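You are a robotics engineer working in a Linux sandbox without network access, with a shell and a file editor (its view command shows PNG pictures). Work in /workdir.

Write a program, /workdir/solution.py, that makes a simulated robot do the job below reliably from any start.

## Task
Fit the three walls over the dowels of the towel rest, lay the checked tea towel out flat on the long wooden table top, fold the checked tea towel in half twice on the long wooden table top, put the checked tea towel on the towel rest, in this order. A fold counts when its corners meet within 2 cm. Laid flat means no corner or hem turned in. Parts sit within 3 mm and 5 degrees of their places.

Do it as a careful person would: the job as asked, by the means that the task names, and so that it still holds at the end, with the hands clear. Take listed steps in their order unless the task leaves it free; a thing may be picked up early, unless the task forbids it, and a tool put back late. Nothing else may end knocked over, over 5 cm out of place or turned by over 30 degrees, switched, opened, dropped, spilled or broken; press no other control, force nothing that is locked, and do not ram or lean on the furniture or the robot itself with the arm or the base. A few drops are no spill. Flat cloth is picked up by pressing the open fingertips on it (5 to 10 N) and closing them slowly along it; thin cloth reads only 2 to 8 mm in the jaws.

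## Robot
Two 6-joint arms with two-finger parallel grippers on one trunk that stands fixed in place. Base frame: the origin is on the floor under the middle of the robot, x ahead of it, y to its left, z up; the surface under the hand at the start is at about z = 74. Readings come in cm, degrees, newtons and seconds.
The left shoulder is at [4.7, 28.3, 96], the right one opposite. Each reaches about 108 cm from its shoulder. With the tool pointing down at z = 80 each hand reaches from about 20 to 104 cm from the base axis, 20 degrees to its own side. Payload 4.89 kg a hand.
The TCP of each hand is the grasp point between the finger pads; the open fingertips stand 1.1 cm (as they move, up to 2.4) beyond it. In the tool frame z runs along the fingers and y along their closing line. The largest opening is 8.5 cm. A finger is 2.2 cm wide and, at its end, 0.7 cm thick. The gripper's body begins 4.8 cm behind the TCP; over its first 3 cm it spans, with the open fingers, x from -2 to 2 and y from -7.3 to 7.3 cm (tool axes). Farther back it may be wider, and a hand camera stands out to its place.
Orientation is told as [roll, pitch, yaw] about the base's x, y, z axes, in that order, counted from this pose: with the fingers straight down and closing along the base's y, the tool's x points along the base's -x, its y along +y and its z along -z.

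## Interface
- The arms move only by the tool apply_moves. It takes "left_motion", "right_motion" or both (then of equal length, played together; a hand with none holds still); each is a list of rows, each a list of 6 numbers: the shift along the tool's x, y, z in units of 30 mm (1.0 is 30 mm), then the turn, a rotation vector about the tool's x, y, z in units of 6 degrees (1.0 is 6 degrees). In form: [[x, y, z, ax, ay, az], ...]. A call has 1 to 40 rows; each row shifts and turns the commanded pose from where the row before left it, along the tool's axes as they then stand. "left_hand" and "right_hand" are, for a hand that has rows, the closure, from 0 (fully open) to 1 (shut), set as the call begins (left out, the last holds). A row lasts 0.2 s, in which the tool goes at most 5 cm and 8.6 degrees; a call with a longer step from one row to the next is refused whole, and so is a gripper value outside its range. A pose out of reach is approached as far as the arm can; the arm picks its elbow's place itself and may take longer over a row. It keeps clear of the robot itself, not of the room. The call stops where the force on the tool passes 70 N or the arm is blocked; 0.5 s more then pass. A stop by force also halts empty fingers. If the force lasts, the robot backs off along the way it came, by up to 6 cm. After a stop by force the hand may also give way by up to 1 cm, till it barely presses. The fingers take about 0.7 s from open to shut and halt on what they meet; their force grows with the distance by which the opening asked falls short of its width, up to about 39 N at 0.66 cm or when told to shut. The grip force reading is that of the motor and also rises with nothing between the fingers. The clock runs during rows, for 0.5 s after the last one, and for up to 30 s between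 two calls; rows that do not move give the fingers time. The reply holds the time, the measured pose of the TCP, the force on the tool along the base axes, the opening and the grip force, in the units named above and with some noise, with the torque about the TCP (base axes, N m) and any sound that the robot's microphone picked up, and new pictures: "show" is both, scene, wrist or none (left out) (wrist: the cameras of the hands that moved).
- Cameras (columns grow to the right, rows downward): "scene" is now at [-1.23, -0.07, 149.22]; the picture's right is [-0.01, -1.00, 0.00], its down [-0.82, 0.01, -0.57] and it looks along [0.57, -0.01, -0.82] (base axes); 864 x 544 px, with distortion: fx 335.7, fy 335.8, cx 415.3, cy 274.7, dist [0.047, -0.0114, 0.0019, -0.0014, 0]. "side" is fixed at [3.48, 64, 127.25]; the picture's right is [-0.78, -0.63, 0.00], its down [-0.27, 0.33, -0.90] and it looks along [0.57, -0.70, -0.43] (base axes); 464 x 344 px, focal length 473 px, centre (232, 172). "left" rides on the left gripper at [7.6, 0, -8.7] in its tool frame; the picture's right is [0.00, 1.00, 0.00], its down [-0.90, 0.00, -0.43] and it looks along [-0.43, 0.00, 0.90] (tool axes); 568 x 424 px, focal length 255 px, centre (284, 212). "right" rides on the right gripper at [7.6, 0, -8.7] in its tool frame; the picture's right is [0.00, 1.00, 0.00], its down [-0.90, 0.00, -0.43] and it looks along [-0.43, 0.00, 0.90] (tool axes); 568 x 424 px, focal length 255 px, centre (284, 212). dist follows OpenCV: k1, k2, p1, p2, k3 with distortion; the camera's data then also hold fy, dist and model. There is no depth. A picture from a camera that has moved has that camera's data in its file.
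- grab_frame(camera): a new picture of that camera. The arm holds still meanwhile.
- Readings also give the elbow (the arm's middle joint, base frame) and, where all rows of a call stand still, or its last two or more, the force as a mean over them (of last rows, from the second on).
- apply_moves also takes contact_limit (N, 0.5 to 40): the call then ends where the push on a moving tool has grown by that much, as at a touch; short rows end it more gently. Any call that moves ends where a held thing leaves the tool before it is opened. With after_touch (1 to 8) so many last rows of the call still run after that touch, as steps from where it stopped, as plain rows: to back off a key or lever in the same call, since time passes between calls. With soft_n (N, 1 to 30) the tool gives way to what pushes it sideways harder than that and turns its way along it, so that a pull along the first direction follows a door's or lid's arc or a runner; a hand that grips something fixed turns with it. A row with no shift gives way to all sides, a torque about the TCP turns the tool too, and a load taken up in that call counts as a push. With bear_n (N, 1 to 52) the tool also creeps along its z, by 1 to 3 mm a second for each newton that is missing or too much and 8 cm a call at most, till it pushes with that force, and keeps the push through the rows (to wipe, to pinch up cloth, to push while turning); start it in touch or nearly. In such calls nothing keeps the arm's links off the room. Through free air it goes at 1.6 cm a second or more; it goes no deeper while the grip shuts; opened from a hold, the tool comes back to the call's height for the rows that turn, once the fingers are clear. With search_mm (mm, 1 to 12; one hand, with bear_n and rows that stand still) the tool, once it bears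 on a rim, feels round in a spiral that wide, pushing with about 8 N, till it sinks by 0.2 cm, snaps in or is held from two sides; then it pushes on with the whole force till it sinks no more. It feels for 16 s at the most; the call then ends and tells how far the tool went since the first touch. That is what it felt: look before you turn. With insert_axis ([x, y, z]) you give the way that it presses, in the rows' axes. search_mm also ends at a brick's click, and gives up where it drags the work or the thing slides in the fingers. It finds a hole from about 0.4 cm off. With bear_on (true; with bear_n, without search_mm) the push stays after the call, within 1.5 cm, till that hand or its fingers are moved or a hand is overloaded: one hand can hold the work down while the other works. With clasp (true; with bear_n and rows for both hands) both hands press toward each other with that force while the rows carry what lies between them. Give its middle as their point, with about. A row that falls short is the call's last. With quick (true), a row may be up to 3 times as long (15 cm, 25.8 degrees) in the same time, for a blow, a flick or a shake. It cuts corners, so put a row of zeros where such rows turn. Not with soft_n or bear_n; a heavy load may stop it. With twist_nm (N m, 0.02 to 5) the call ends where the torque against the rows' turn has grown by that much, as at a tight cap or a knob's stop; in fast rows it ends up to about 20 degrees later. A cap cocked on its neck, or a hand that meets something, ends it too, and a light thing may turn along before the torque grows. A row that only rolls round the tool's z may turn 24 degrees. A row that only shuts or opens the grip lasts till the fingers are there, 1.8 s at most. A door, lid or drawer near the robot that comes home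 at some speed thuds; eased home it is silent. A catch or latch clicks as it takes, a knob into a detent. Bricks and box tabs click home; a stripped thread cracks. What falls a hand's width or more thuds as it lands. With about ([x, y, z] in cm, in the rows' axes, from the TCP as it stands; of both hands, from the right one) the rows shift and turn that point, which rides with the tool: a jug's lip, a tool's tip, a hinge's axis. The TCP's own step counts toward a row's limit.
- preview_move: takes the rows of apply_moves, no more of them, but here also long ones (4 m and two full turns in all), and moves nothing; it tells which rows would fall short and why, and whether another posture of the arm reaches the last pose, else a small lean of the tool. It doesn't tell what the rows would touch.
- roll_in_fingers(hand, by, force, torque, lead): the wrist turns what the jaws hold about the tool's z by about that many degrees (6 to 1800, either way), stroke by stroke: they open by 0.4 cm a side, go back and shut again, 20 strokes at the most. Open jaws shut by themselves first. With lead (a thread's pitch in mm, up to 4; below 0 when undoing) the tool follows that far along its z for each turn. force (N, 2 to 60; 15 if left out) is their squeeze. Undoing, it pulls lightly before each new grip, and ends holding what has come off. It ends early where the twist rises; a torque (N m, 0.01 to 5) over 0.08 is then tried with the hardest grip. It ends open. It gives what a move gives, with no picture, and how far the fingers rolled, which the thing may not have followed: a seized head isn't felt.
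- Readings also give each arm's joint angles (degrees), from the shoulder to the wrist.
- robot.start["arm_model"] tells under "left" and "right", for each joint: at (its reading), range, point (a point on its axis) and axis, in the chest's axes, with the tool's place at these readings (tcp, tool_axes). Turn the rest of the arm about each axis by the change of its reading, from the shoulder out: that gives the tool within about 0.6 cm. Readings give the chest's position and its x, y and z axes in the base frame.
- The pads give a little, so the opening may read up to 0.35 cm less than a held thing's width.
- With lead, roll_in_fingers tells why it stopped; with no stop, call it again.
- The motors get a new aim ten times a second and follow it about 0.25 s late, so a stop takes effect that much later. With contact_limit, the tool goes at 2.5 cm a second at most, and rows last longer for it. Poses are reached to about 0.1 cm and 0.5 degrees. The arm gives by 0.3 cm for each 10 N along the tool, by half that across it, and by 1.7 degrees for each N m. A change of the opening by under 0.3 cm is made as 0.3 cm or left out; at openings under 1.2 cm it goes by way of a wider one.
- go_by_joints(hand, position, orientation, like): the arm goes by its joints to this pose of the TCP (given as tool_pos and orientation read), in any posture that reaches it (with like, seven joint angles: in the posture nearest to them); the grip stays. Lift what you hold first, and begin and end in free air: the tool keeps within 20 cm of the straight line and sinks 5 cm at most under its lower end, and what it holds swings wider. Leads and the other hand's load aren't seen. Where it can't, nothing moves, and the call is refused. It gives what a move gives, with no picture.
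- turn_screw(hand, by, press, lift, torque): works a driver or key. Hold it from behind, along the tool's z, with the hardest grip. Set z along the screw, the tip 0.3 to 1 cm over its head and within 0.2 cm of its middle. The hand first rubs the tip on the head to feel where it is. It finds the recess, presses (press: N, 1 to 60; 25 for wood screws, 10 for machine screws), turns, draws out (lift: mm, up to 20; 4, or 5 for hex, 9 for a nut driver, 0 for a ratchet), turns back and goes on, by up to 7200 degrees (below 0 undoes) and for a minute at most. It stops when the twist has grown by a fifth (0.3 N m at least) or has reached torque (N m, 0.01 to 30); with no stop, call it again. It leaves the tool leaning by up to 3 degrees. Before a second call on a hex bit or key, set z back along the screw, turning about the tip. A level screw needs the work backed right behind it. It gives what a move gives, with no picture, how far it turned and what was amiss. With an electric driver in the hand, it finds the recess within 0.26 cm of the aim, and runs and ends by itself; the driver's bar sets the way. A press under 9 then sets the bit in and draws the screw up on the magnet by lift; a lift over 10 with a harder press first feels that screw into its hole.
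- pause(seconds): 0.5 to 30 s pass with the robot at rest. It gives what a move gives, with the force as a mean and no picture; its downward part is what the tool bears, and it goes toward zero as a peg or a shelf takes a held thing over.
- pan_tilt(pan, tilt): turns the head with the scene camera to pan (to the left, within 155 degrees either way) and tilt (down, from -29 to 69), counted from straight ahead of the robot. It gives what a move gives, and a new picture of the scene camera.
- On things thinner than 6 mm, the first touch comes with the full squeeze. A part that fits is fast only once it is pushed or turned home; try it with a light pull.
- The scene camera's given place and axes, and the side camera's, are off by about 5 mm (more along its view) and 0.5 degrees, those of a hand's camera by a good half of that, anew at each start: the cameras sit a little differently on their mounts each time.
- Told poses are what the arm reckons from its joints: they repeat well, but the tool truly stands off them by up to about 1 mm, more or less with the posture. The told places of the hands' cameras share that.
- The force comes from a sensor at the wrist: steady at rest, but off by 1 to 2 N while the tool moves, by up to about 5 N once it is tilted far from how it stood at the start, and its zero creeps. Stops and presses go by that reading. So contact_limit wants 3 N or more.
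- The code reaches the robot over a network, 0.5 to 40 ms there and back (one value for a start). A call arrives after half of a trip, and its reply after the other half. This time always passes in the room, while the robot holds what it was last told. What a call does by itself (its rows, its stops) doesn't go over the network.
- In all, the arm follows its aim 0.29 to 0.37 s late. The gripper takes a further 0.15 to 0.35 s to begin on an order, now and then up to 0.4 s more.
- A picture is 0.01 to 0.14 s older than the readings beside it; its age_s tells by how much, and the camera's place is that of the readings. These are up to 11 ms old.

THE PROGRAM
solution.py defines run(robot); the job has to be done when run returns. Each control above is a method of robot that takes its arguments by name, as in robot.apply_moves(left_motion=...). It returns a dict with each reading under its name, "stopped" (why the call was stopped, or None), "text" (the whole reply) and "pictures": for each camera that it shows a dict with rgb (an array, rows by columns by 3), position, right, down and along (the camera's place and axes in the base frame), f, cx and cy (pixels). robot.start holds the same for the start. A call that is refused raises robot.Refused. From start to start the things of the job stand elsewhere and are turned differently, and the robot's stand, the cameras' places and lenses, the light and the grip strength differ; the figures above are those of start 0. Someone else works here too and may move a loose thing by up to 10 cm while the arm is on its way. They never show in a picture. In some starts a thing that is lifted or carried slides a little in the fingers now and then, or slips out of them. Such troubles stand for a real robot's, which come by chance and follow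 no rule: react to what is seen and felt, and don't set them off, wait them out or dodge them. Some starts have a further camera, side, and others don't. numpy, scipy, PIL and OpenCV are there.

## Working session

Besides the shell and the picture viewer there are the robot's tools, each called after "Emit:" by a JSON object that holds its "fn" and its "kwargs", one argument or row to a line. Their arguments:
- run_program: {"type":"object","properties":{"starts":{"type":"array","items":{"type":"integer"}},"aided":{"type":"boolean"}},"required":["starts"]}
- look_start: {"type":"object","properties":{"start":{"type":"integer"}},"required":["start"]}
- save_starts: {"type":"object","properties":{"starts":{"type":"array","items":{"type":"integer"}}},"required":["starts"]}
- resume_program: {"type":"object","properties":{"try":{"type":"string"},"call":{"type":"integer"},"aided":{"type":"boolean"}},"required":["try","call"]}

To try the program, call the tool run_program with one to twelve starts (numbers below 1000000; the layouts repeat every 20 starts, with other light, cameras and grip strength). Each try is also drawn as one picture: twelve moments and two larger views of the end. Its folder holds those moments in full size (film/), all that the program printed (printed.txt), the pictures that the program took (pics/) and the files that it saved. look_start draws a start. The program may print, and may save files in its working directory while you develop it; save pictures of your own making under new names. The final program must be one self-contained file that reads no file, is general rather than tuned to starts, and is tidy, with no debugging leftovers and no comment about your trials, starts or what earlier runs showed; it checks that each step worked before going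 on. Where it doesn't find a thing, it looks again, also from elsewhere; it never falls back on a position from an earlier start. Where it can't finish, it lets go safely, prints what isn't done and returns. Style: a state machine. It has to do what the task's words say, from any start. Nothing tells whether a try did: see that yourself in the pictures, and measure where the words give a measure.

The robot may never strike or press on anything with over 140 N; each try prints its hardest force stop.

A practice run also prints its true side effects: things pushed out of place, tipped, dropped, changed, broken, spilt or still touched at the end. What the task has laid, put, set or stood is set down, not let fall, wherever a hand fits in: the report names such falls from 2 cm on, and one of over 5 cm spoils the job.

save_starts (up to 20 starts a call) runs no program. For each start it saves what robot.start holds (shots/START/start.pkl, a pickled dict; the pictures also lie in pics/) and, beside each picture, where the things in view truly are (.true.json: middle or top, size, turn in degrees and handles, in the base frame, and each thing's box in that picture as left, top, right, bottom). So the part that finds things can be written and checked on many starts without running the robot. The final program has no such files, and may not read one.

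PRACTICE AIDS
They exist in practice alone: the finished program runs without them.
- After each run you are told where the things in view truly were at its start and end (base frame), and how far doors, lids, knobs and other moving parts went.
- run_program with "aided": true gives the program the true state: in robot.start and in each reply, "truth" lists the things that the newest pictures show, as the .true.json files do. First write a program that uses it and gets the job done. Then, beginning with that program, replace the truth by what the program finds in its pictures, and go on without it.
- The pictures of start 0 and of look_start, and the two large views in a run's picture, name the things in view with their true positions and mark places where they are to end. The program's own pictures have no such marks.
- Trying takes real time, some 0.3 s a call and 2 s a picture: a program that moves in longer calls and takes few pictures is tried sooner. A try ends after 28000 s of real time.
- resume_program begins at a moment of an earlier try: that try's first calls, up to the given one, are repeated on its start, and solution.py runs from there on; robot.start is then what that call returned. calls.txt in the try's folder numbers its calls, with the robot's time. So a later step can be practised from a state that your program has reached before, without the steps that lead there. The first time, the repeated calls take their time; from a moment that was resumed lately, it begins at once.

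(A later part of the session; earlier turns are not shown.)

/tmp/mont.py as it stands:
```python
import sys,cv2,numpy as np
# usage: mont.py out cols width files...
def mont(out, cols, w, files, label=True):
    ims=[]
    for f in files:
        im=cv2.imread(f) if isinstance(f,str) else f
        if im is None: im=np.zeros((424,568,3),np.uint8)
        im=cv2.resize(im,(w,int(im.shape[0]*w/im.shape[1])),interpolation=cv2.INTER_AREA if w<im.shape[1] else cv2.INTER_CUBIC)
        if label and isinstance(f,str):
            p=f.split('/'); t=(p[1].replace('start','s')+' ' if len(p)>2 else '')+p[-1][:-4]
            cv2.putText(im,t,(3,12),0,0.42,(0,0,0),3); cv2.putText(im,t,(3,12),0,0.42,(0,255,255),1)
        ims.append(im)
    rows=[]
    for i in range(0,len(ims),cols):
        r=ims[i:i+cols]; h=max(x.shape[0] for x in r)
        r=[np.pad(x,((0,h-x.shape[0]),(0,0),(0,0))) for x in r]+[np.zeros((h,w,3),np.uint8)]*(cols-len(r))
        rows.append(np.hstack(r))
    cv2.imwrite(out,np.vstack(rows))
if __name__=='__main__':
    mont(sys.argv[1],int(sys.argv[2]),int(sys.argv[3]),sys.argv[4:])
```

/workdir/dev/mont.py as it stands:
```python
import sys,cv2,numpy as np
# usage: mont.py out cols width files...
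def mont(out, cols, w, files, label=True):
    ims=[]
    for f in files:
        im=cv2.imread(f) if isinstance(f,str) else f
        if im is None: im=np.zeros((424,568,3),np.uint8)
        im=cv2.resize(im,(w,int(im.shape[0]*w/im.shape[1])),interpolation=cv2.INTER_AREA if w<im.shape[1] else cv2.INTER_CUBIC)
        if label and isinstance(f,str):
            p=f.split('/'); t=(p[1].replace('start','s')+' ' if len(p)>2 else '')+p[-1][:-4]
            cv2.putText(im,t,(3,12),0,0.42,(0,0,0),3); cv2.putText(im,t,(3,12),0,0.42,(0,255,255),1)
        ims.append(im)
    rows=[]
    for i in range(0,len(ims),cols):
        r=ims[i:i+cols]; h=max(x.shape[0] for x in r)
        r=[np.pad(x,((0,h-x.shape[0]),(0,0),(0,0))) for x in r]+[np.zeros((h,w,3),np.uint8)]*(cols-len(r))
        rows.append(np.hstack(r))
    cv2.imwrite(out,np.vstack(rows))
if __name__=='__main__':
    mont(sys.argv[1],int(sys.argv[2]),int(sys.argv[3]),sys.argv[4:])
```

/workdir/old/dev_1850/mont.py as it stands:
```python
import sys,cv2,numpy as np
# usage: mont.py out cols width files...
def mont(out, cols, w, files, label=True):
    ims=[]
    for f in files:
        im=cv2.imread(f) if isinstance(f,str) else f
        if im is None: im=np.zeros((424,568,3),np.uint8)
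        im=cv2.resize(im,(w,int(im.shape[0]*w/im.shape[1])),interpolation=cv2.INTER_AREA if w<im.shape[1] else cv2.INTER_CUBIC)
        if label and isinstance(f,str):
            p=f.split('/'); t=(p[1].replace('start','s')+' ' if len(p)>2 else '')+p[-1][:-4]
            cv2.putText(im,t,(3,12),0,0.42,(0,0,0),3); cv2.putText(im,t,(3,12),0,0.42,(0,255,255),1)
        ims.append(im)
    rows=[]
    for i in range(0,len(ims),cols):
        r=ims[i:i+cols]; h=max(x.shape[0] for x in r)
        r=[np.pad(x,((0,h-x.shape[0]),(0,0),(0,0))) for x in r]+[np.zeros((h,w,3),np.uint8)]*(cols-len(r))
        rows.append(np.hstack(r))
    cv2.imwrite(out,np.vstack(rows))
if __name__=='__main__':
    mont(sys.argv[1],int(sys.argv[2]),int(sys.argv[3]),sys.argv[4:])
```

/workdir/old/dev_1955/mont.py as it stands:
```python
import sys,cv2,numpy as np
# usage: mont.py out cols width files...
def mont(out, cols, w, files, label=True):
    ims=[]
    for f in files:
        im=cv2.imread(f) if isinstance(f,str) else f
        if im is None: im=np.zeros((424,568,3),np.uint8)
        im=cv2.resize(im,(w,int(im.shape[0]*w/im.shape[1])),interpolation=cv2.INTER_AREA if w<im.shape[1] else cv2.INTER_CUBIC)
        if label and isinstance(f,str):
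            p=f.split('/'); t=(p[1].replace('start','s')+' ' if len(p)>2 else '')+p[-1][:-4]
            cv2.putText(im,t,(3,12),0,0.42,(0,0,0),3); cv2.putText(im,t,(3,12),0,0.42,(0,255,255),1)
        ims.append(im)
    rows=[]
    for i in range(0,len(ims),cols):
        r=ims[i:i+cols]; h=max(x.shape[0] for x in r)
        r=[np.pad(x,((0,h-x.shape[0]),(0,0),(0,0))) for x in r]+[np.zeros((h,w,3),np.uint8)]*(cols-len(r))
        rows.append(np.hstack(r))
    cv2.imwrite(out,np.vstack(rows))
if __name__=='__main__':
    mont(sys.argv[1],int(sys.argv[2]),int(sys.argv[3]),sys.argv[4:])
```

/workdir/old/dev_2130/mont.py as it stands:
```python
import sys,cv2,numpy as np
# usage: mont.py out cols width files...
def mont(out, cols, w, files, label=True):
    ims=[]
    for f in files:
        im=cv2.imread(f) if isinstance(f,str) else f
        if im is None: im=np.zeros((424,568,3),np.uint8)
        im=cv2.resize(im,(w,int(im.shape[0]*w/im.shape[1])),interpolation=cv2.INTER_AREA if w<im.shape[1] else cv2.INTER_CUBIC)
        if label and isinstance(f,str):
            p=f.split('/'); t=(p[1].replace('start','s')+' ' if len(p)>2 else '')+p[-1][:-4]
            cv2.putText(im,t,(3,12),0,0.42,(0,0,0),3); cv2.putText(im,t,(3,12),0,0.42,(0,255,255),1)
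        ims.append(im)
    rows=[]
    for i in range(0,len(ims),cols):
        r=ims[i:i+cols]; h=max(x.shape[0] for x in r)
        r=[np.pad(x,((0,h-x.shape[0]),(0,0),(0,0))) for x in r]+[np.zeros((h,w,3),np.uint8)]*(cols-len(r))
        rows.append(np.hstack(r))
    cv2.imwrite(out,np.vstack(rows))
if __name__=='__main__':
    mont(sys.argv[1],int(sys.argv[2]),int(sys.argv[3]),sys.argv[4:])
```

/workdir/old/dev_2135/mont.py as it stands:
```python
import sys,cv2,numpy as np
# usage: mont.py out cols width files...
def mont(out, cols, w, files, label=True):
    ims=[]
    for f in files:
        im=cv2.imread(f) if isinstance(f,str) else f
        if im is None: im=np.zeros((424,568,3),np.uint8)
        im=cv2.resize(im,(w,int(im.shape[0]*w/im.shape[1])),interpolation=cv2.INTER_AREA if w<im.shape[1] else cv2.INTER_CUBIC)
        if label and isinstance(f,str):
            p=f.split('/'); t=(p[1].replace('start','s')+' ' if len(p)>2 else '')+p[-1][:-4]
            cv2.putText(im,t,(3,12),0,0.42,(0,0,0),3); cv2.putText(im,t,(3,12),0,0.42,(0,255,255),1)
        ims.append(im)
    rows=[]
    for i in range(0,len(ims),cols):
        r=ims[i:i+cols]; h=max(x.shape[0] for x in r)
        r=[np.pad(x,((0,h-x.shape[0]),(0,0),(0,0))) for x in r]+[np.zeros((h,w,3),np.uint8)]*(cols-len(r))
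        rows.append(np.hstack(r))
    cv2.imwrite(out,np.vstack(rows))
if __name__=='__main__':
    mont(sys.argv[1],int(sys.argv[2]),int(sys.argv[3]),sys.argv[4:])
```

```bash
cd /workdir && python3 dev/seq.py 063 2>&1 | cut -c1-190; grep -h "curls\|flap w" runs/063_start*/log.txt | cut -c1-200
```

```text
== 063_start170
 74 locate_re 0.23 80.6 [18.98 19.18] d5.24 a288  [0303] n11.6 s4.41
 110 draw_out 0.36 79.2 [19.01 29.95] d6.87 a437 0.36
 188 double_ov 0.58 76.6 [22.47 48.49] d11.26 a709 0.24,0.28
   ! 235.2 open_out a corner would not come into the fingers
 248 put_towel 0.59 76.8 [22.11 49.47] d12.74 a721  [3331] n26.2 s-1.56
 282 draw_out 0.28 79.2 [14.05 34.22] d4.99 a316 0.24
 358 double_ov 0.63 76.3 [24.75 43.6 ] d11.89 a776 0.32,0.36
== 063_start174
 68 locate_re 0.22 81.0 [22.63 16.88] d6.85 a278  [3001] n18.1 s-0.91
 102 draw_out 0.31 78.6 [13.68 33.87] d4.61 a377 1.12
 174 double_ov 0.67 77.3 [20.91 43.15] d4.00 a829 0.32,0.28 [0233] n17.0 s-4.77
 224 lay_again 0.92 75.9 [27.64 44.4 ] d2.09 a1168 0.32,0.24 [1333] n24.4 s-0.39
 259 pull_diag 0.97 76.5 [28.76 44.35] d1.11 a1248  [1333] n28.5 s0.65
 290 pull_hems 0.97 77.3 [29.   44.06] d1.73 a1253  [1333] n27.8 s-0.34
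 322 unbend 0.97 76.6 [29.08 44.09] d1.48 a1252  [1333] n28.0 s0.87
 374 turn_over 0.83 74.9 [23.84 44.64] d1.94 a1040 0.24,0.24
== 063_start199
 69 locate_re 0.27 81.6 [20.33 19.82] d5.97 a312  [0102] n9.8 s2.93
 106 draw_out 0.30 81.1 [19.23 27.5 ] d10.99 a370 0.26
 196 double_ov 0.56 76.9 [20.95 46.46] d10.78 a687 0.16,0.29,0.35
 243 open_out 0.88 76.5 [28.31 42.28] d3.45 a1114 0.32,0.19 [3032] n27.8 s5.05
 290 lay_again 0.73 76.8 [22.58 43.34] d3.66 a918 0.29,0.26 [3003] n21.1 s7.14
 339 lay_again 0.89 75.9 [27.22 44.31] d2.81 a1133 0.29,0.19 [3033] n24.6 s0.92
== 063_start201
 67 locate_re 0.23 80.9 [18.64 19.33] d6.38 a281  [0010] n13.4 s5.80
 106 draw_out 0.38 78.6 [17.02 39.01] d8.01 a466 0.35
 191 double_ov 0.54 76.8 [21.99 48.09] d10.96 a665 0.35,0.11,0.24
 242 open_out 0.91 77.4 [27.27 44.04] d2.23 a1122 0.41,1.11 [3322] n26.5 s-1.25
 293 lay_again 0.83 76.5 [24.26 44.33] d2.84 a1039 0.24,0.19 [3303] n21.1 s1.76
 353 lay_again 0.69 76.8 [20.82 44.45] d3.59 a846 0.41,0.0,0.41 [3003] n17.1 s1.17
== 063_start210
 73 locate_re 0.23 80.6 [18.93 18.96] d5.34 a284  [0312] n11.6 s4.24
 108 draw_out 0.33 79.1 [28.97 16.91] d6.41 a393 0.33
 178 double_ov 0.36 79.4 [24.44 29.29] d11.79 a453 0.33,0.35 [0231] n12.8 s-13.40
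 214 draw_out 0.32 77.8 [13.16 37.44] d5.42 a356 0.35
 289 double_ov 0.55 76.6 [19.4  46.56] d7.96 a675 0.33,0.28 [0333] n19.4 s-0.44
 322 draw_out 0.43 78.5 [15.14 42.38] d6.14 a513 0.35
== 063_start219
 67 locate_re 0.27 81.6 [20.39 19.86] d5.88 a315  [0102] n9.8 s2.98
 103 draw_out 0.33 80.5 [18.99 30.6 ] d8.29 a404 0.2
 179 double_ov 0.56 77.1 [21.36 45.85] d10.77 a659 0.28,0.28
 242 open_out 0.92 75.9 [28.46 42.57] d3.09 a1161 0.24,0.0,0.24 [3030] n26.8 s2.56
 291 lay_again 0.75 75.4 [22.25 44.43] d1.67 a968 0.28,0.24 [3133] n20.3 s1.52
 332 pull_diag 1.00 74.8 [29.28 44.37] d1.70 a1278  [3133] n28.0 s2.27
 365 pull_hems 1.00 74.7 [29.37 44.33] d1.87 a1280  [3133] n27.9 s1.80
[ 694|297.4]    curls [2.92, 0.35, 0.5, 0.09] [1, 0, 0, 0]
[ 706|303.5]    flap w 0.20 [[70.4, -5.6, 74.3], [72.1, 36.8, 74.1], [42.5, 37.4, 74.1], [43.1, -4.1, 74.8]] 0.96 76.30 gaps [42.4, 41.5, 27.3, 29.6, 51.3, 50.1]
[ 749|330.4]    curls [1.45, 0.24, 0.62, 0.03] [1, 0, 0, 0]
[ 855|372.6]    curls [0.33, 1.52, 0.07, 0.38] [0, 1, 0, 0]
[ 865|380.8]    flap w 0.00 [[29.3, 5.9, 74.5], [35.7, 48.2, 74.1], [63.5, 47.2, 74.4], [58.7, 2.8, 74.1]] 1.00 74.50 gaps [42.8, 44.7, 29.6, 27.8, 53.6, 50.9]
```

```bash
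cd /workdir && python3 dev/mont.py /tmp/m.png 4 380 $(ls runs/063_start201/sk_*survey*.png | tail -4) $(ls runs/063_start199/sk_*survey*.png | tail -4) $(ls runs/063_start174/sk_*survey*.png | tail -5| sed -n '1p;2p;4p;5p'); grep -h "side\|snap settled" runs/063_start201/log.txt runs/063_start199/log.txt | cut -c1-160; grep "pinched" runs/063_start170/log.txt | cut -c1-140
```

```text
[ 420|174.1]    snap settled [[0.8, -11.0, -22.5], [-0.0, 24.4, 0.6], [0.1, 12.3, -18.6], [0.1, -25.7, 2.5]]
[ 553|224.4]    snap settled [[-0.3, -20.8, -26.4], [-2.5, 22.7, -20.9], [1.0, 20.7, 1.0], [1.7, -21.0, 2.8]]
[ 586|242.8]    side -1 trailing -1
[ 670|273.0]    snap settled [[-0.3, -22.1, -3.5], [-0.6, 22.2, -2.5], [2.0, 21.0, -24.2], [-2.0, -23.1, -22.0]]
[ 721|293.6]    side -1 trailing 1
[ 843|333.2]    snap settled [[-1.1, -22.2, -1.6], [-0.8, 22.0, -1.9], [0.3, 21.7, -18.4], [-1.2, -21.7, -14.8]]
[ 893|353.6]    side 1 trailing 1
[ 965|382.0]    snap settled [[-1.8, -23.0, -20.4], [0.0, 21.2, -22.4], [1.3, 22.6, -3.5], [-0.6, -21.6, -4.8]]
[ 439|178.8]    snap settled [[-3.3, -10.7, -21.3], [-0.0, 22.7, -0.6], [-0.7, 9.8, -19.1], [0.2, -24.8, 0.9]]
[ 568|224.8]    snap settled [[1.2, -21.0, -24.3], [2.7, 15.6, -23.7], [0.6, 18.6, 2.0], [2.1, -19.7, 0.4]]
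[ 607|243.9]    side 1 trailing -1
[ 677|268.9]    snap settled [[2.5, -22.8, -21.6], [2.2, 18.1, -20.7], [2.7, 20.8, -2.7], [0.5, -20.4, -3.6]]
[ 736|290.2]    side -1 trailing -1
[ 819|318.2]    snap settled [[-1.1, -21.4, -3.5], [1.0, 20.0, -2.9], [1.9, 22.9, -22.3], [0.1, -21.1, -22.2]]
[ 854|339.1]    side 1 trailing 1
[ 915|364.4]    snap settled [[-0.1, -22.3, -22.3], [2.4, 19.3, -20.1], [1.8, 22.2, -3.1], [0.6, -22.2, -3.7]]
[ 130| 88.5]    pinched 5.00 [] [('left', 0.36, 13.6)]
[ 246|127.2]    pinched 4.90 [] [('left', 0.24, 32.8)]
[ 353|157.9]    pinched 4.90 [] [('right', 0.28, 5.6)]
[ 489|213.5]    pinched 4.90 ['left'] [('left', 1.28, 32.4), ('right', 0.0, 26.7)]
[ 516|222.4]    pinched 5.40 [] [('right', 0.0, 24.7)]
[ 553|235.2]    pinched 5.90 [] [('right', 0.08, 0.1)]
[ 588|259.8]    pinched 5.00 ['left'] [('left', 0.24, 32.5)]
[ 684|298.2]    pinched 4.90 [] [('left', 0.32, 13.4)]
[ 788|328.5]    pinched 4.90 [] [('right', 0.36, 4.0)]
[ 887|377.5]    pinched 4.90 [] [('left', 0.28, 2.9), ('right', 0.0, 26.9)]
[ 915|387.6]    pinched 5.40 [] [('right', 0.28, 8.8)]
```

View /tmp/m.png

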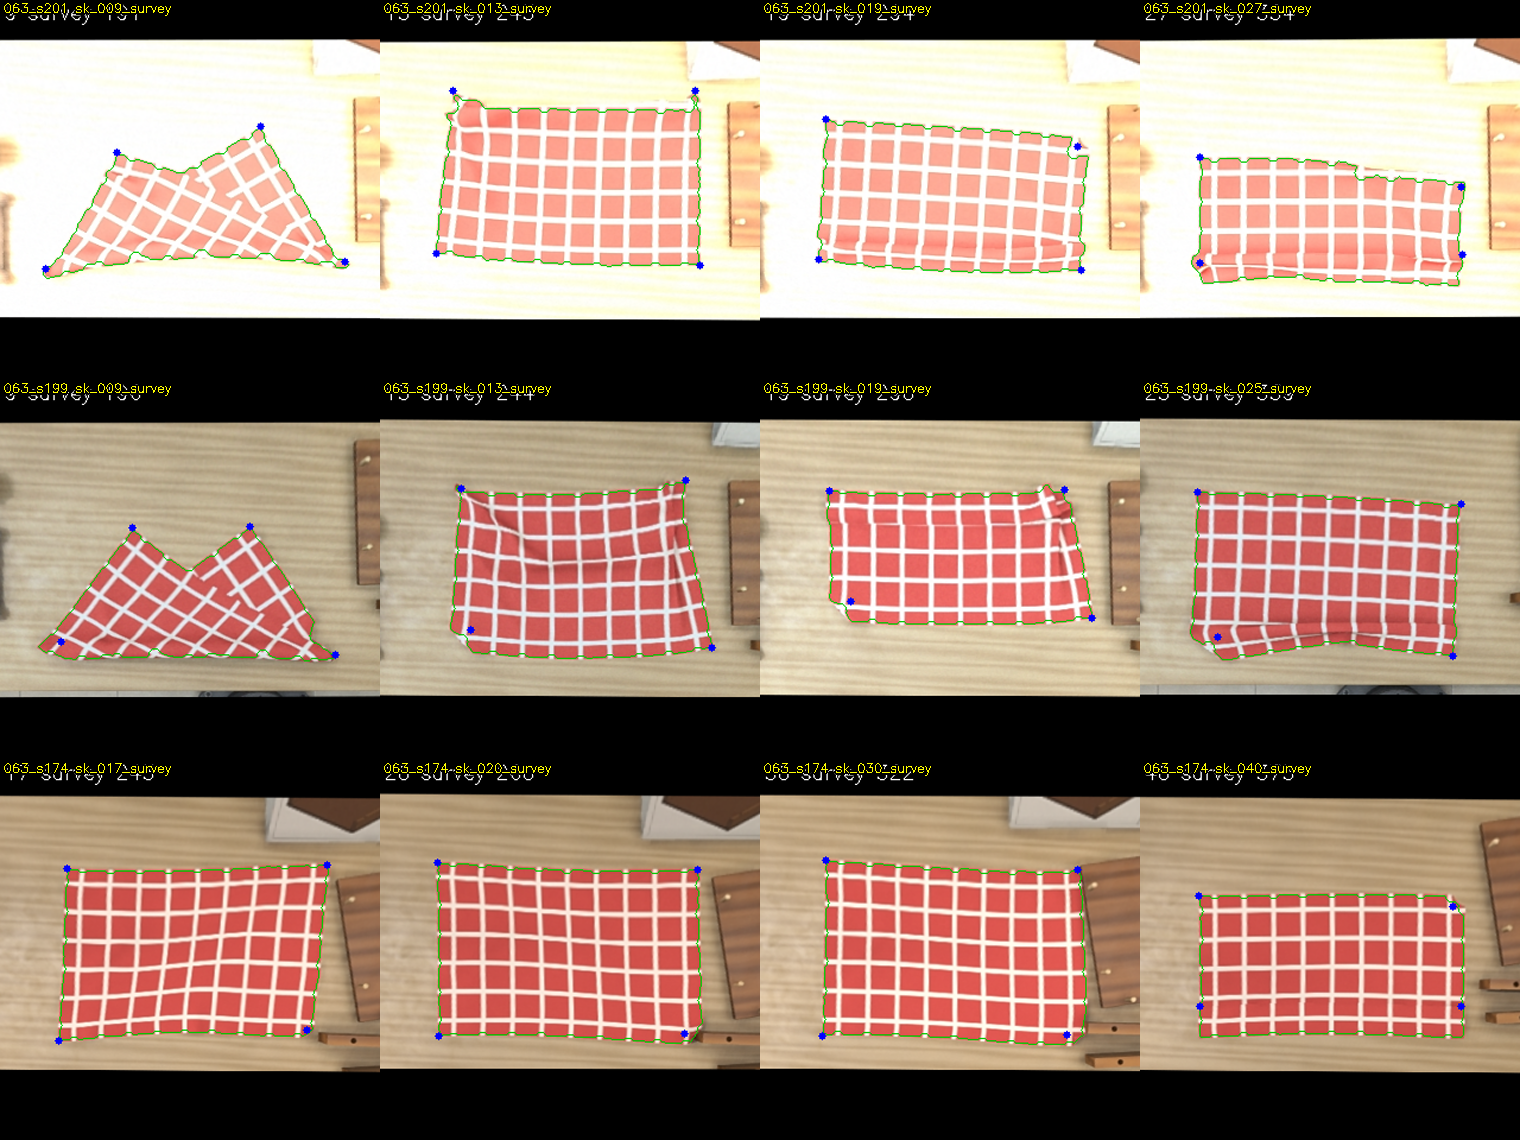

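```bash
cd /workdir; ls; ls dev; wc -l dev/*.py; cat dev/build.py; cat dev/job.py
```

```text
dev
old
pics
runs
shots
solution.py
start0
v
build.py
cloth.py
clothvis.py
core.py
cz.py
cz2.py
devtools.py
ears.py
folds.py
hang.py
j1.py
j2.py
j3.py
job.py
k1.py
l.sh
last.py
lg.py
mk.sh
mock.py
mockj.py
mocky.py
mont.py
off.py
p1.py
pairs.py
seq.py
shear.py
sk.py
sub.py
t_corner.py
t_edge.py
t_shear.py
t_sheet.py
t_stray.py
tent.py
w1.py
w2.py
walls.py
wallvis.py
wr.py
x1.py
x2.py
x3.py
x4.py
xlib.py
y1.py
y2.py
y3.py
y4.py
y5.py
y6.py
ylib.py
zoomc.py
zoomd.py
    12 dev/build.py
   570 dev/cloth.py
   133 dev/clothvis.py
   365 dev/core.py
    10 dev/cz.py
    11 dev/cz2.py
   109 dev/devtools.py
    25 dev/ears.py
    20 dev/folds.py
    17 dev/hang.py
     1 dev/j1.py
    11 dev/j2.py
    16 dev/j3.py
   236 dev/job.py
    46 dev/k1.py
     9 dev/last.py
    28 dev/lg.py
    79 dev/mock.py
    23 dev/mockj.py
    12 dev/mocky.py
    20 dev/mont.py
     7 dev/off.py
    19 dev/p1.py
    26 dev/pairs.py
    19 dev/seq.py
    17 dev/shear.py
    11 dev/sk.py
     6 dev/sub.py
    15 dev/t_corner.py
    26 dev/t_edge.py
    24 dev/t_shear.py
    26 dev/t_sheet.py
    19 dev/t_stray.py
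    10 dev/tent.py
    12 dev/w1.py
    37 dev/w2.py
   334 dev/walls.py
   291 dev/wallvis.py
     9 dev/wr.py
    22 dev/x1.py
    30 dev/x2.py
    32 dev/x3.py
    45 dev/x4.py
    18 dev/xlib.py
    11 dev/y1.py
    50 dev/y2.py
    10 dev/y3.py
    27 dev/y4.py
    29 dev/y5.py
    16 dev/y6.py
    53 dev/ylib.py
    20 dev/zoomc.py
    21 dev/zoomd.py
  3045 total
import sys,re
parts=['core','wallvis','walls','clothvis','cloth']
main=sys.argv[1]
src=''.join(open(f'/workdir/dev/{p}.py').read() for p in parts)
if main=='final':
    src+=open('/workdir/dev/job.py').read()
    src=''.join(l for l in src.splitlines(True) if not l.rstrip().endswith('# DEV'))
else:
    src+=open('/workdir/dev/job.py').read() if main.startswith('j') else ''
    src+='\n\n'+open('/workdir/dev/devtools.py').read()+open('/workdir/dev/xlib.py').read()+(open('/workdir/dev/ylib.py').read() if main.startswith('y') else '')+open(f'/workdir/dev/{main}.py').read()+'\n'+'\n'.join(sys.argv[2:])+'\n'
compile(src,'solution.py','exec')
open('/workdir/solution.py','w').write(src)


# ---------------------------------------------------------------- the job

TIME_LIMIT = 3000.0
MOST_FAILURES = 8
STEPS = ("fitting the walls", "laying the towel flat", "the first fold", "the second fold", "putting the towel on the rest")


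class Job:
    """The state machine: each state does one thing and returns the state that follows, or None at the end."""

    def __init__(self, robot):
        self.rig = Rig(robot)
        self.joiner = Joiner(self.rig)
        self.folder = self.outline = self.sheet = self.curl = None
        self.uncalibrated = list(HANDS)
        self.steps_done = self.lays = self.area = 0
        self.treatments = []
        self.after_survey = self.check_laid
        self.after_setback = self.put_wall_back

    # ---- the walls

    def locate_rest(self):
        if self.joiner.frame is None:
            self.joiner.find_rest()
        return self.calibrate if self.uncalibrated else self.check_walls

    def calibrate(self):
        self.joiner.calibrate_camera(self.uncalibrated[0])
        self.uncalibrated.pop(0)
        return self.locate_rest

    def check_walls(self):
        self.after_setback = self.put_wall_back
        self.joiner.inspect()
        if len(self.joiner.fitted) < len(SEATS):
            self.steps_done, self.after_survey = 0, self.check_laid
            return self.fit_wall
        self.folder = self.folder or Folder(self.rig, self.joiner.frame, self.joiner.edge)
        self.folder.rest = self.joiner.frame
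        self.steps_done = max(self.steps_done, 1)
        return self.survey

    def fit_wall(self):
        self.joiner.fit_next_wall()
        return self.check_walls

    # ---- judging the towel

    def survey(self):
        self.after_setback = self.put_towel_down
        self.outline = self.folder.survey()
        self.sheet = Sheet(self.outline)
        note("sheet", self.sheet.size, "dent", float(self.sheet.dent), self.sheet.frame, "area", self.outline.area)  # DEV
        return self.after_survey

    def check_laid(self):
        sheet, done, self.steps_done, self.after_survey = self.sheet, self.treatments, 1, self.check_laid
        corners, smoothed = sheet.corner_states(-1) + sheet.corner_states(1), self.pull_hems in done
        note("   corners", corners, "narrow %.1f skew %.2f" % (sheet.narrowest(), sheet.skew()))  # DEV
        dent = 1.0 if HEM_TURNED_IN in corners else 2.4 if DOG_EARED in corners and self.check_corners not in done else 1.55
        if smoothed and sheet.measures(FLAT, 0.65, 1.8, dent):
            if self.check_corners not in done:
                return self.check_corners
            if abs(sheet.skew() - BEST_SKEW) > 0.75 and done.count(self.square_up) < 3:
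                return self.square_up
            self.steps_done = 2
            return self.fold_across
        gaining, self.area = self.outline.area > self.area + 8, self.outline.area
        pleated = ((min(corners) > (DOG_EARED if smoothed else HEM_TURNED_IN) or (done and gaining and self.lays))
                   and sheet.measures(FLAT, np.array([10.5, 4.0]), 2.2, 3.9 if DOG_EARED in corners else 6.5))
        nearly_flat = sheet.measures(FLAT, 1.2, 1.8, max(dent, 1.3))
        if (pleated or nearly_flat) and len(done) < (8 if gaining else 5 if smoothed or nearly_flat else 3):
            return self.pull_diagonals if not done or (sheet.narrowest() < 27.3 and gaining and not nearly_flat) else self.pull_hems
        if self.lays < 4 and (sheet.shows_long_edge(-1) or sheet.shows_long_edge(1)):
            return self.lay_again
        return self.draw_out

    def check_corners(self):
        """A tip that stands up is unbent; one that stays turned in all the same lies underneath."""
        self.curl, tries = self.folder.worst_curl(self.sheet), self.treatments.count(self.unbend)
        if self.curl.short < (0.95 if tries == 0 else 1.15 if tries < 3 else 1.3):
            self.treatments.append(self.check_corners)
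            return self.check_laid
        if tries < (1 if self.curl.blunt else 3):
            return self.unbend
        return self.turn_over if self.curl.blunt else self.lay_again

    def check_folds(self):
        if self.steps_done > 2 and self.sheet.measures(QUARTER, 1.2, 0.95, 2.7):
            return self.put_on_rest if self.steps_done == 4 else self.even_up
        if self.sheet.measures(HALF, 1.2, 1.2, 1.4):
            self.steps_done = 3
            return self.fold_along
        return self.undo_folds

    def check_put(self):
        outside = off_plate(self.folder.rest, self.sheet.corners)
        if outside.min() > 2:
            return self.check_folds
        if outside.max() > 0 or not self.sheet.measures(QUARTER, 1.6, 1.1, 2.9):
            return self.undo_folds
        self.steps_done = 5
        return self.clear_hands

    # ---- handling the towel

    def start_afresh(self):
        self.lays, self.treatments = 0, []

    def draw_out(self):
        self.start_afresh()
        self.folder.draw_out(self.folder.handiest_tip(self.outline), 2.5)
        self.after_survey = self.double_over
        return self.survey

    def undo_folds(self):
        """Draws a towel whose layers still lie together out by the corner where they are open."""
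        if self.outline.area > 0.55 * TOWEL.prod() or self.sheet.dent > 4:
            return self.check_laid
        self.steps_done, self.after_survey = 1, self.check_laid
        self.folder.draw_out(self.sheet.tips[2], 4.2)
        self.after_survey = self.double_over
        return self.survey

    def double_over(self):
        self.after_survey = self.check_laid
        if self.folder.lay_diagonal(self.outline) > TOWEL[0]:
            self.after_survey = self.open_out
        return self.survey

    def open_out(self):
        self.after_survey = self.check_laid
        self.folder.open_out(self.outline)
        return self.survey

    def lay_again(self):
        """Lays the towel out from its better long edge; the one that trailed last time is seldom the worse."""
        self.lays, self.treatments = self.lays + 1, []
        side = max((self.folder.trailing, -self.folder.trailing),
                   key=lambda side: (self.sheet.shows_long_edge(side), min(*self.sheet.corner_states(side), PUCKERED)))
        note("   side", side, "trailing", self.folder.trailing)  # DEV
        self.folder.lay_again(self.sheet, side)
        return self.survey

    def turn_over(self):
        self.start_afresh()
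        self.folder.turn_over(self.sheet, -self.curl.side)
        self.after_survey = self.lay_back
        return self.survey

    def lay_back(self):
        """Lets the strip that stayed turned over hang down and trail."""
        self.after_survey = self.check_laid
        if not self.sheet.shows_long_edge(self.folder.trailing):
            return self.check_laid
        self.folder.lay_again(self.sheet, self.folder.trailing)
        return self.survey

    def pull_diagonals(self):
        self.treatments.append(self.pull_diagonals)
        self.folder.pull_diagonals(self.sheet)
        return self.survey

    def pull_hems(self):
        self.treatments.append(self.pull_hems)
        self.folder.pull_hems(self.sheet)
        return self.survey

    def unbend(self):
        self.treatments.append(self.unbend)
        self.folder.unbend(self.curl)
        return self.survey

    def square_up(self):
        self.treatments.append(self.square_up)
        self.folder.square_up(self.sheet)
        return self.survey

    def fold_across(self):
        self.start_afresh()
        self.after_survey = self.check_folds
        self.folder.fold_across(self.sheet)
        return self.survey

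    def fold_along(self):
        self.folder.fold_along(self.sheet)
        return self.survey

    def even_up(self):
        self.folder.even_up(self.sheet)
        self.steps_done = 4
        return self.check_walls

    def put_on_rest(self):
        self.after_survey = self.check_put
        self.folder.put_on_rest(self.sheet)
        return self.check_walls

    # ---- setbacks and the end

    def put_wall_back(self):
        self.joiner.put_back()
        return self.locate_rest

    def put_towel_down(self):
        self.folder.put_down()
        return self.survey

    def give_up(self):
        self.after_setback()
        return self.clear_hands

    def clear_hands(self):
        self.rig.travel(PARKING, **jaws(HANDS, FULL_OPENING))


def run(robot):
    job, failures = Job(robot), collections.Counter()
    state = job.locate_rest
    while state is not None and failures[job.give_up] + failures[job.clear_hands] < 3:
        if state != job.clear_hands and (max(failures.values(), default=0) >= MOST_FAILURES
                                         or job.rig.now["time"] > TIME_LIMIT):
            state = job.give_up
        try:
            note("STATE", state.__name__)  # DEV
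            following = state()
            failures[state], state = 0, following
        except (Setback, ValueError) as setback:
            print(f"Setback in {state.__name__}: {setback}")
            note("SETBACK", state.__name__, setback); oops(setback)  # DEV
            failures[state] += 1
            state = job.after_setback
    print("Not done: " + ", ".join(STEPS[job.steps_done:]) if job.steps_done < len(STEPS) else "The job is done.")
```

```bash
cd /workdir; sed -n 1,300p dev/cloth.py
```

```text
# ---------------------------------------------------------------- handling the towel

PRESS = 7.0
STROKE = 5.0
EMPTY = 0.1
SURE_GRIP = 0.17
DRAG = 6.0
BEST_SKEW = -0.15
DEEP_PLEAT = 23.5
HANG_LEVEL = TABLE + 56.0
TRAIL = heading(66)
# How layered cloth is taken along a line: its thickness; where the right hand pinches, from the line's closed end;
# the line's height at its open end, what it is shortened by and its slope when raised; how far from the open end
# and how wide the left hand grips; and how far under the line each hand's fingertips then lie.
Ridge = collections.namedtuple("Ridge", "thickness pinch_at height shortening slope along opening depths")
MIDDLE_RIDGE = Ridge(0.0, (1.0, 0.0), 1.2, 0.0, 42.0, 3.0, 5.0, {"right": 2.3, "left": 2.3})
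CREASE_RIDGE = Ridge(0.5, (1.1, -0.5), 1.0, 1.2, 45.0, 5.0, 6.5, {"right": 2.0, "left": 2.8})
# A corner seen from outside: how far its tip falls short of its due place; whose and on which side it is;
# that place and the direction from it into the cloth; and whether it looks cut off from above too.
Curl = collections.namedtuple("Curl", "short hand side due inward blunt")


class Folder:
    """Lays the towel out beside the rest, folds it and puts it on the rest."""

    def __init__(self, rig, rest, edge):
        self.rig, self.rest, self.edge = rig, rest, edge
        near = np.clip(edge + 9, 35, 54)
        self.middle = np.array([near + TOWEL[1] / 2, rest[1] + 20 + TOWEL[0] / 2])
        self.far = edge + 42
        self.quarter_place = np.array([max(edge + 13, 46), self.middle[1] - 10])
        if self.quarter_place[0] + 23 > self.far:
            self.quarter_place += [8, 10]
        self.last_seen = None
        self.trailing = -1

    # ---- looking

    def level_at(self, point):
        return PLATE_TOP if off_plate(self.rest, point) < 0 else TABLE

    def search(self):
        """Where the towel is, as the head sees it or else a hand."""
        rig = self.rig
        rig.travel(PARKING, **jaws(HANDS, FULL_OPENING))
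        lookouts = [("left", y) for y in (40, 10)] + [("right", y) for y in (-20, -50)]
        for camera, y in [("scene", 0)] + lookouts:
            if camera in HANDS:
                rig.travel(dict(PARKING, **{camera: pose_at((self.edge + 20, y), TABLE + 42)}))
            outline = Outline(rig.look(camera), (self.edge + 26, 5), (70, 130))
            if outline.area > 100:
                return outline.points.mean(0)
        raise Setback("the towel was not found")

    def survey(self):
        """The whole towel as a hand sees it from above."""
        rig = self.rig
        for height in (41, 41, 47, 47):
            over = self.search() if self.last_seen is None else self.last_seen
            hand, other = HANDS if over[1] > self.rest[1] + 12 else HANDS[::-1]
            rig.park(other)
            eye = pose_at((max(over[0], 36), over[1]), TABLE + height)
            eye[:2] -= 0.55 * height * across(np.radians(rig.behind_tip(hand, eye)[4:]))
            rig.travel({hand: eye}, **jaws([hand], FULL_OPENING))
            outline = Outline(rig.look(hand, ABOVE_FINGERS), over, 90, self.level_at(over) + 0.3)
            self.last_seen = (outline.points.min(0) + outline.points.max(0)) / 2 if outline.area > 100 else None
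            sketch("survey", outline, rig)  # DEV
            if self.last_seen is not None and outline.whole:
                return outline
        self.last_seen = None
        raise Setback("the towel was not seen whole")

    # ---- gripping

    def press(self, hands, force):
        """Lowers the fingertips until they bear on what is under them."""
        for rows in (7, 4, 4, 4):
            hovering = [hand for hand in hands if self.rig.force(hand)[2] < 0.6 * force]
            if hovering:
                self.rig.hold(hovering, rows, bear_n=force)

    def squeeze(self, hands, width):
        """Closes the fingers to a width while they bear on the cloth."""
        if "force" in (self.rig.hold(hands, bear_n=PRESS, **jaws(hands, width)) or ""):
            raise Setback("the fingers jammed on the table")

    def pinch(self, tips, opening, steps=1, hovering=()):
        """Presses the open fingertips down at these poses and shuts them; returns the hands that got nothing.

        The hovering hands have bare table under their fingertips, and shut just above it.
        """
        rig, pressing = self.rig, [hand for hand in tips if hand not in hovering]
        rig.glide({hand: raised(tip, 0.8) for hand, tip in tips.items()}, 14.0, **jaws(tips, opening))
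        for hand in hovering:
            rig.settle(hand, rig.behind_tip(hand, raised(tips[hand], 0.18)))
            rig.hold([hand], **jaws([hand], 0))
        if pressing:
            self.press(pressing, PRESS)
            for width in np.linspace(opening, 0, steps + 1)[1:]:
                self.squeeze(pressing, width)
        rig.move({hand: raised(rig.pose(hand), 2) for hand in tips}, 8.0, **jaws(tips, 0))
        note("   pinched", opening, hovering, [(h, rig.opening(h), rig.now[h + "_grasp_force"]) for h in tips])  # DEV
        return [hand for hand in tips if rig.opening(hand) < SURE_GRIP]

    def corner_close_by(self, hand, point, inward, leeway=4.0, rows=ABOVE_FINGERS):
        """Looks again at a corner under a hand; returns its place, its direction into the cloth and the outline."""
        close = Outline(self.rig.look(hand, rows), point, 20, self.level_at(point) + 0.3)
        seen, direction = close.tip(-heading(inward), close.around(point, leeway + 1))
        sketch("close", close, self.rig, [(seen, direction)])  # DEV
        if np.linalg.norm(seen - point) > leeway:
            raise Setback("the towel is not where it was seen")
        return seen, wrap(direction, near=inward), close

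    def take_corners(self, corners, inset=1.9, opening=4.9):
        """Takes corners (hand -> point, direction into the cloth, direction that it will have) along their middles.

        Returns for each hand the yaw at which the cloth leaves it in that later direction.
        """
        rig, turns, aims = self.rig, {}, {}
        for hand, (point, inward, later) in corners.items():
            inward = wrap(inward, near=later)
            midway = (inward + later) / 2
            turns[hand] = wrap(midway, 180, rig.azimuth(hand, point) - 30 * SIDE[hand]) - midway
            aims[hand] = (point, inward)
        for attempt in range(3):
            rig.travel({hand: pose_at(point + inset * heading(inward), TABLE + 12, inward + turns[hand])
                        for hand, (point, inward) in aims.items()}, **jaws(aims, FULL_OPENING))
            tips, hovering, width = {}, [], opening + 0.5 * attempt
            for hand in aims:
                point, inward, close = self.corner_close_by(hand, *aims[hand])
                aims[hand] = (point, inward)
                depth = inset + 0.5 * attempt
                tips[hand] = pose_at(point + depth * heading(inward), self.level_at(point), inward + turns[hand])
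                if not close.covers(placed([*point, inward], [[depth + 1, -width / 2], [depth + 1, width / 2]])).any():
                    hovering.append(hand)
            aims = {hand: aims[hand] for hand in self.pinch(tips, width, hovering=hovering)}
            if not aims:
                return {hand: later + turns[hand] for hand, (_, _, later) in corners.items()}
        raise Setback("a corner would not come into the fingers")

    def hem_grip(self, hand, corner, turn, side):
        """The fingertips' pose that pinches up a ridge along a long hem, from a close look at its corner."""
        corner, _, close = self.corner_close_by(hand, corner, turn - SIDE[hand] * (90 + 45 * side))
        frame, inward = np.append(corner, turn + close.grid_turn(corner, 8.0, turn)), -np.array([side, SIDE[hand]])
        depth, along = (seen_from(frame, close.points[close.around(corner, 10.0)]) * inward).T
        hem = depth[np.abs(along - 3.5) < 1.5].min()
        rim = max(along[np.abs(depth - hem - inside) < 0.5].min() for inside in (2.7, 6.7))
        tip = pose_at(placed(frame, inward * [hem + 4.8, rim + 0.9]), TABLE, frame[2] - 90 * SIDE[hand])
        sketch("close", close, self.rig, [(tip, frame[2])])  # DEV
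        return corner, tip

    def take_hem(self, sheet, side):
        """Takes the near (side -1) or far (1) hem at both its ends."""
        turn = sheet.frame[2]
        corners = {hand: point for hand, (point, _) in sheet.edge_tips(side).items()}
        for attempt in range(3):
            self.rig.travel({hand: pose_at(point - 4 * side * heading(turn), TABLE + 12, turn - 90 * SIDE[hand])
                             for hand, point in corners.items()}, **jaws(corners, FULL_OPENING))
            tips = {}
            for hand in corners:
                corners[hand], tips[hand] = self.hem_grip(hand, corners[hand], turn, side)
            corners = {hand: corners[hand] for hand in self.pinch(tips, 5.1 + 0.4 * attempt, steps=2)}
            if not corners:
                return
        raise Setback("the hem would not come into the fingers")

    def holds(self, hand):
        return EMPTY < self.rig.opening(hand) < 2.0

    def check_hold(self, hands=HANDS):
        if not all(self.holds(hand) for hand in hands):
            raise Setback("the towel slipped out of the fingers")

    def shake(self, hands, swing=4.0):
        """Flicks the hanging cloth to and fro, which throws turned-in hems and corners open."""
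        rig = self.rig
        rig.play({hand: [shifted(rig.pose(hand), (by, 0)) for by in (swing, -swing) * 3 + (0,)] for hand in hands}, quick=True)
        self.check_hold(hands)

    def let_go(self, hands, opening, away=(0, 0)):
        rig = self.rig
        rig.hold(hands, **jaws(hands, opening))
        clear = {hand: raised(shifted(rig.tip(hand), away), 2.5) * [1, 1, 1, 1, 0.75, 0.75] for hand in hands}
        rig.glide({hand: [tip, pose_at(tip, tip[2] + 11, tip[3])] for hand, tip in clear.items()}, 14.0)

    def put_down(self):
        """Sets whatever the hands still hold of the towel down on the table and lets go."""
        rig = self.rig
        self.last_seen = None
        lifted = [hand for hand in HANDS if self.holds(hand) and rig.tip(hand)[2] > TABLE + 4]
        idle = [hand for hand in HANDS if hand not in lifted]
        if idle:
            rig.hold(idle, **jaws(idle, 5.5))
            rig.part()
            rig.travel({hand: PARKING[hand] for hand in idle})
        if lifted:
            here = np.mean([rig.tip(hand) for hand in lifted], axis=0)
            shift = np.r_[self.middle + [3, 0] - here[:2], 0, 0, 0, 0]
            rig.glide({hand: [raised(rig.tip(hand), max(TABLE + 35 - here[2], 0)),
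                              pose_at(rig.tip(hand) + shift, TABLE + 35, rig.tip(hand)[3]),
                              pose_at(rig.tip(hand) + shift, TABLE + 3, rig.tip(hand)[3])] for hand in lifted}, 14.0)
            self.let_go(lifted, 5.5)

    # ---- two hands on one edge

    def span(self):
        return np.linalg.norm((self.rig.tip("left") - self.rig.tip("right"))[:3])

    def line(self):
        """The direction from the right hand to the left."""
        return bearing(self.rig.tip("left") - self.rig.tip("right"))

    def carry(self, waypoints, line, yaws, span, speed, lean=(0.0, 0.0)):
        """Takes the middle between the hands through waypoints (x, y, z); the lean comes in over the last two."""
        shares = np.clip(np.arange(len(waypoints)) - len(waypoints) + 3, 0, 2) / 2
        self.rig.glide({hand: [pose_at(np.asarray(point[:2]) + SIDE[hand] * span / 2 * heading(line), point[2],
                                       yaws[hand], share * np.asarray(lean))
                               for point, share in zip(waypoints, shares)] for hand in HANDS}, speed)
        self.check_hold()

    def stretch(self, most):
        """Draws the hands apart until the cloth between them is taut; returns how far apart they then are."""
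        rig = self.rig
        pull = np.r_[heading(self.line()) * (most - self.span()) / 2, 0, 0, 0, 0]
        rig.move({hand: rig.pose(hand) + SIDE[hand] * pull for hand in HANDS}, 2.4, contact_limit=3)
        note("   stretched", self.span(), rig.force("left"), rig.force("right"))  # DEV
        self.check_hold()
        return self.span()

    @staticmethod
    def hang_point(end, direction, drop, drag=DRAG):
        """Where the hands begin so that cloth which hangs by drop ends laid out behind the point end."""
        return np.append(end - (drop + drag) * direction, TABLE + drop + 3)

    def lay(self, end, direction, drop, line, yaws, span, drag=DRAG, last=((3, 3), (0, 0.4)), lean=(0.0, 0.0)):
        """Lets the hanging cloth touch down, drags it straight and lays it out behind the hands."""
        way = ((drop + drag, drop + 1), (drop - 4, drop - 4)) + last
        self.rig.hold(HANDS, 3)
        if drop > 22.5: snap("settled", self.rig, HANDS)  # DEV
        if drop < 21: report("   hanging %s %s" % (self.rig.force("left"), self.rig.force("right")), self.rig)  # DEV
        self.carry([np.append(end - back * direction, TABLE + height) for back, height in way], line, yaws, span, 9.0, lean)

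    # ---- laying the towel flat

    def handiest_tip(self, outline):
        """The sharpest tip of a heap that the left hand gets at."""
        def awkwardness(tip):
            point, inward = tip
            grip = point + 2.5 * heading(inward)
            return (outline.around(point, 4.0).mean() * outline.area
                    + 10 * max(6.0 - abs(off_plate(self.rest, grip)), 0) + 10 * max(self.edge + 5 - grip[0], 0)
                    + 10 * max(35 - grip[0], 0) + 3 * max(-self.rig.slack("left", pose_at(grip, TABLE + 12)), 0))

        return min((outline.tip(heading(angle)) for angle in range(0, 360, 20)), key=awkwardness)

    def hang_and_drag(self, yaw, way):
        """Lifts what the left hand holds clear of the table, shakes it and drags it through points (x, y, height)."""
        rig = self.rig
        over = pose_at((self.drag_lane() + 2, self.middle[1] - 2), HANG_LEVEL, yaw)
        rig.glide({"left": [pose_at((3 * rig.tip("left") + over) / 4, TABLE + 22, yaw), over]}, 20.0)
        self.check_hold(["left"])
        self.shake(["left"])
        rig.glide({"left": pose_at(way[0], HANG_LEVEL, yaw)}, 14.0)
        rig.hold(["left"], 3)
        rig.glide({"left": [pose_at(point, TABLE + point[2], yaw) for point in way]}, 15.0)
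        self.check_hold(["left"])

    def draw_out(self, tip, inset):
        """Lifts the towel by a tip and drags it, which leaves a corner trailing."""
        point, inward = tip
        self.rig.park("right", None if point[1] > -8 else RIGHT_ASIDE)
        yaw = self.take_corners({"left": (point, inward, inward)}, inset, 5.0)["left"]
        centre = np.array([self.drag_lane() + 2, self.middle[1] + 1])
        self.hang_and_drag(yaw, [np.append(centre + by * TRAIL, height) for by, height in ((22, 50), (-22, 12), (-22, 3))])
        self.let_go(["left"], 5.5)
        self.last_seen = centre - 5 * TRAIL

    def drag_lane(self):
        return max(self.edge + 19, 45)

    def lay_diagonal(self, outline):
        """Hangs the towel by its trailing corner, takes the opposite one and lays it down doubled over."""
        rig = self.rig
        x, y = self.drag_lane(), self.middle[1]
        yaws = self.take_corners({"left": (*outline.tip(TRAIL), -90)})
        self.hang_and_drag(yaws["left"], [(x, y - 21, 52), (x, y + 18, 24)])
        rig.travel({"right": pose_at((x, y - 12), TABLE + 26, 90)}, **jaws(["right"], FULL_OPENING))
        tail = Outline(rig.look("right", ABOVE_FINGERS), (x, y - 10), 50)
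        sketch("tail", tail, rig, [tail.tip([0, -1])])  # DEV
        yaws.update(self.take_corners({"right": (*tail.tip([0, -1]), 90)}))
        end, back = self.middle - [TOWEL[1] / 2, -1], np.array([-1.0, 0])
        self.carry([np.append(self.middle + [0, 1], TABLE + 28)], 90, yaws, min(self.span(), 38), 16.0)
        span = self.stretch(np.linalg.norm(TOWEL) - 1)
        self.shake(HANDS)
        self.carry([self.hang_point(end, back, 24)], 90, yaws, min(span - 1.5, 48), 12.0)
        self.lay(end, back, 24, 90, yaws, min(span - 1.5, 48))
        self.let_go(HANDS, 5.5)
        self.last_seen = end + [12, 0]
```

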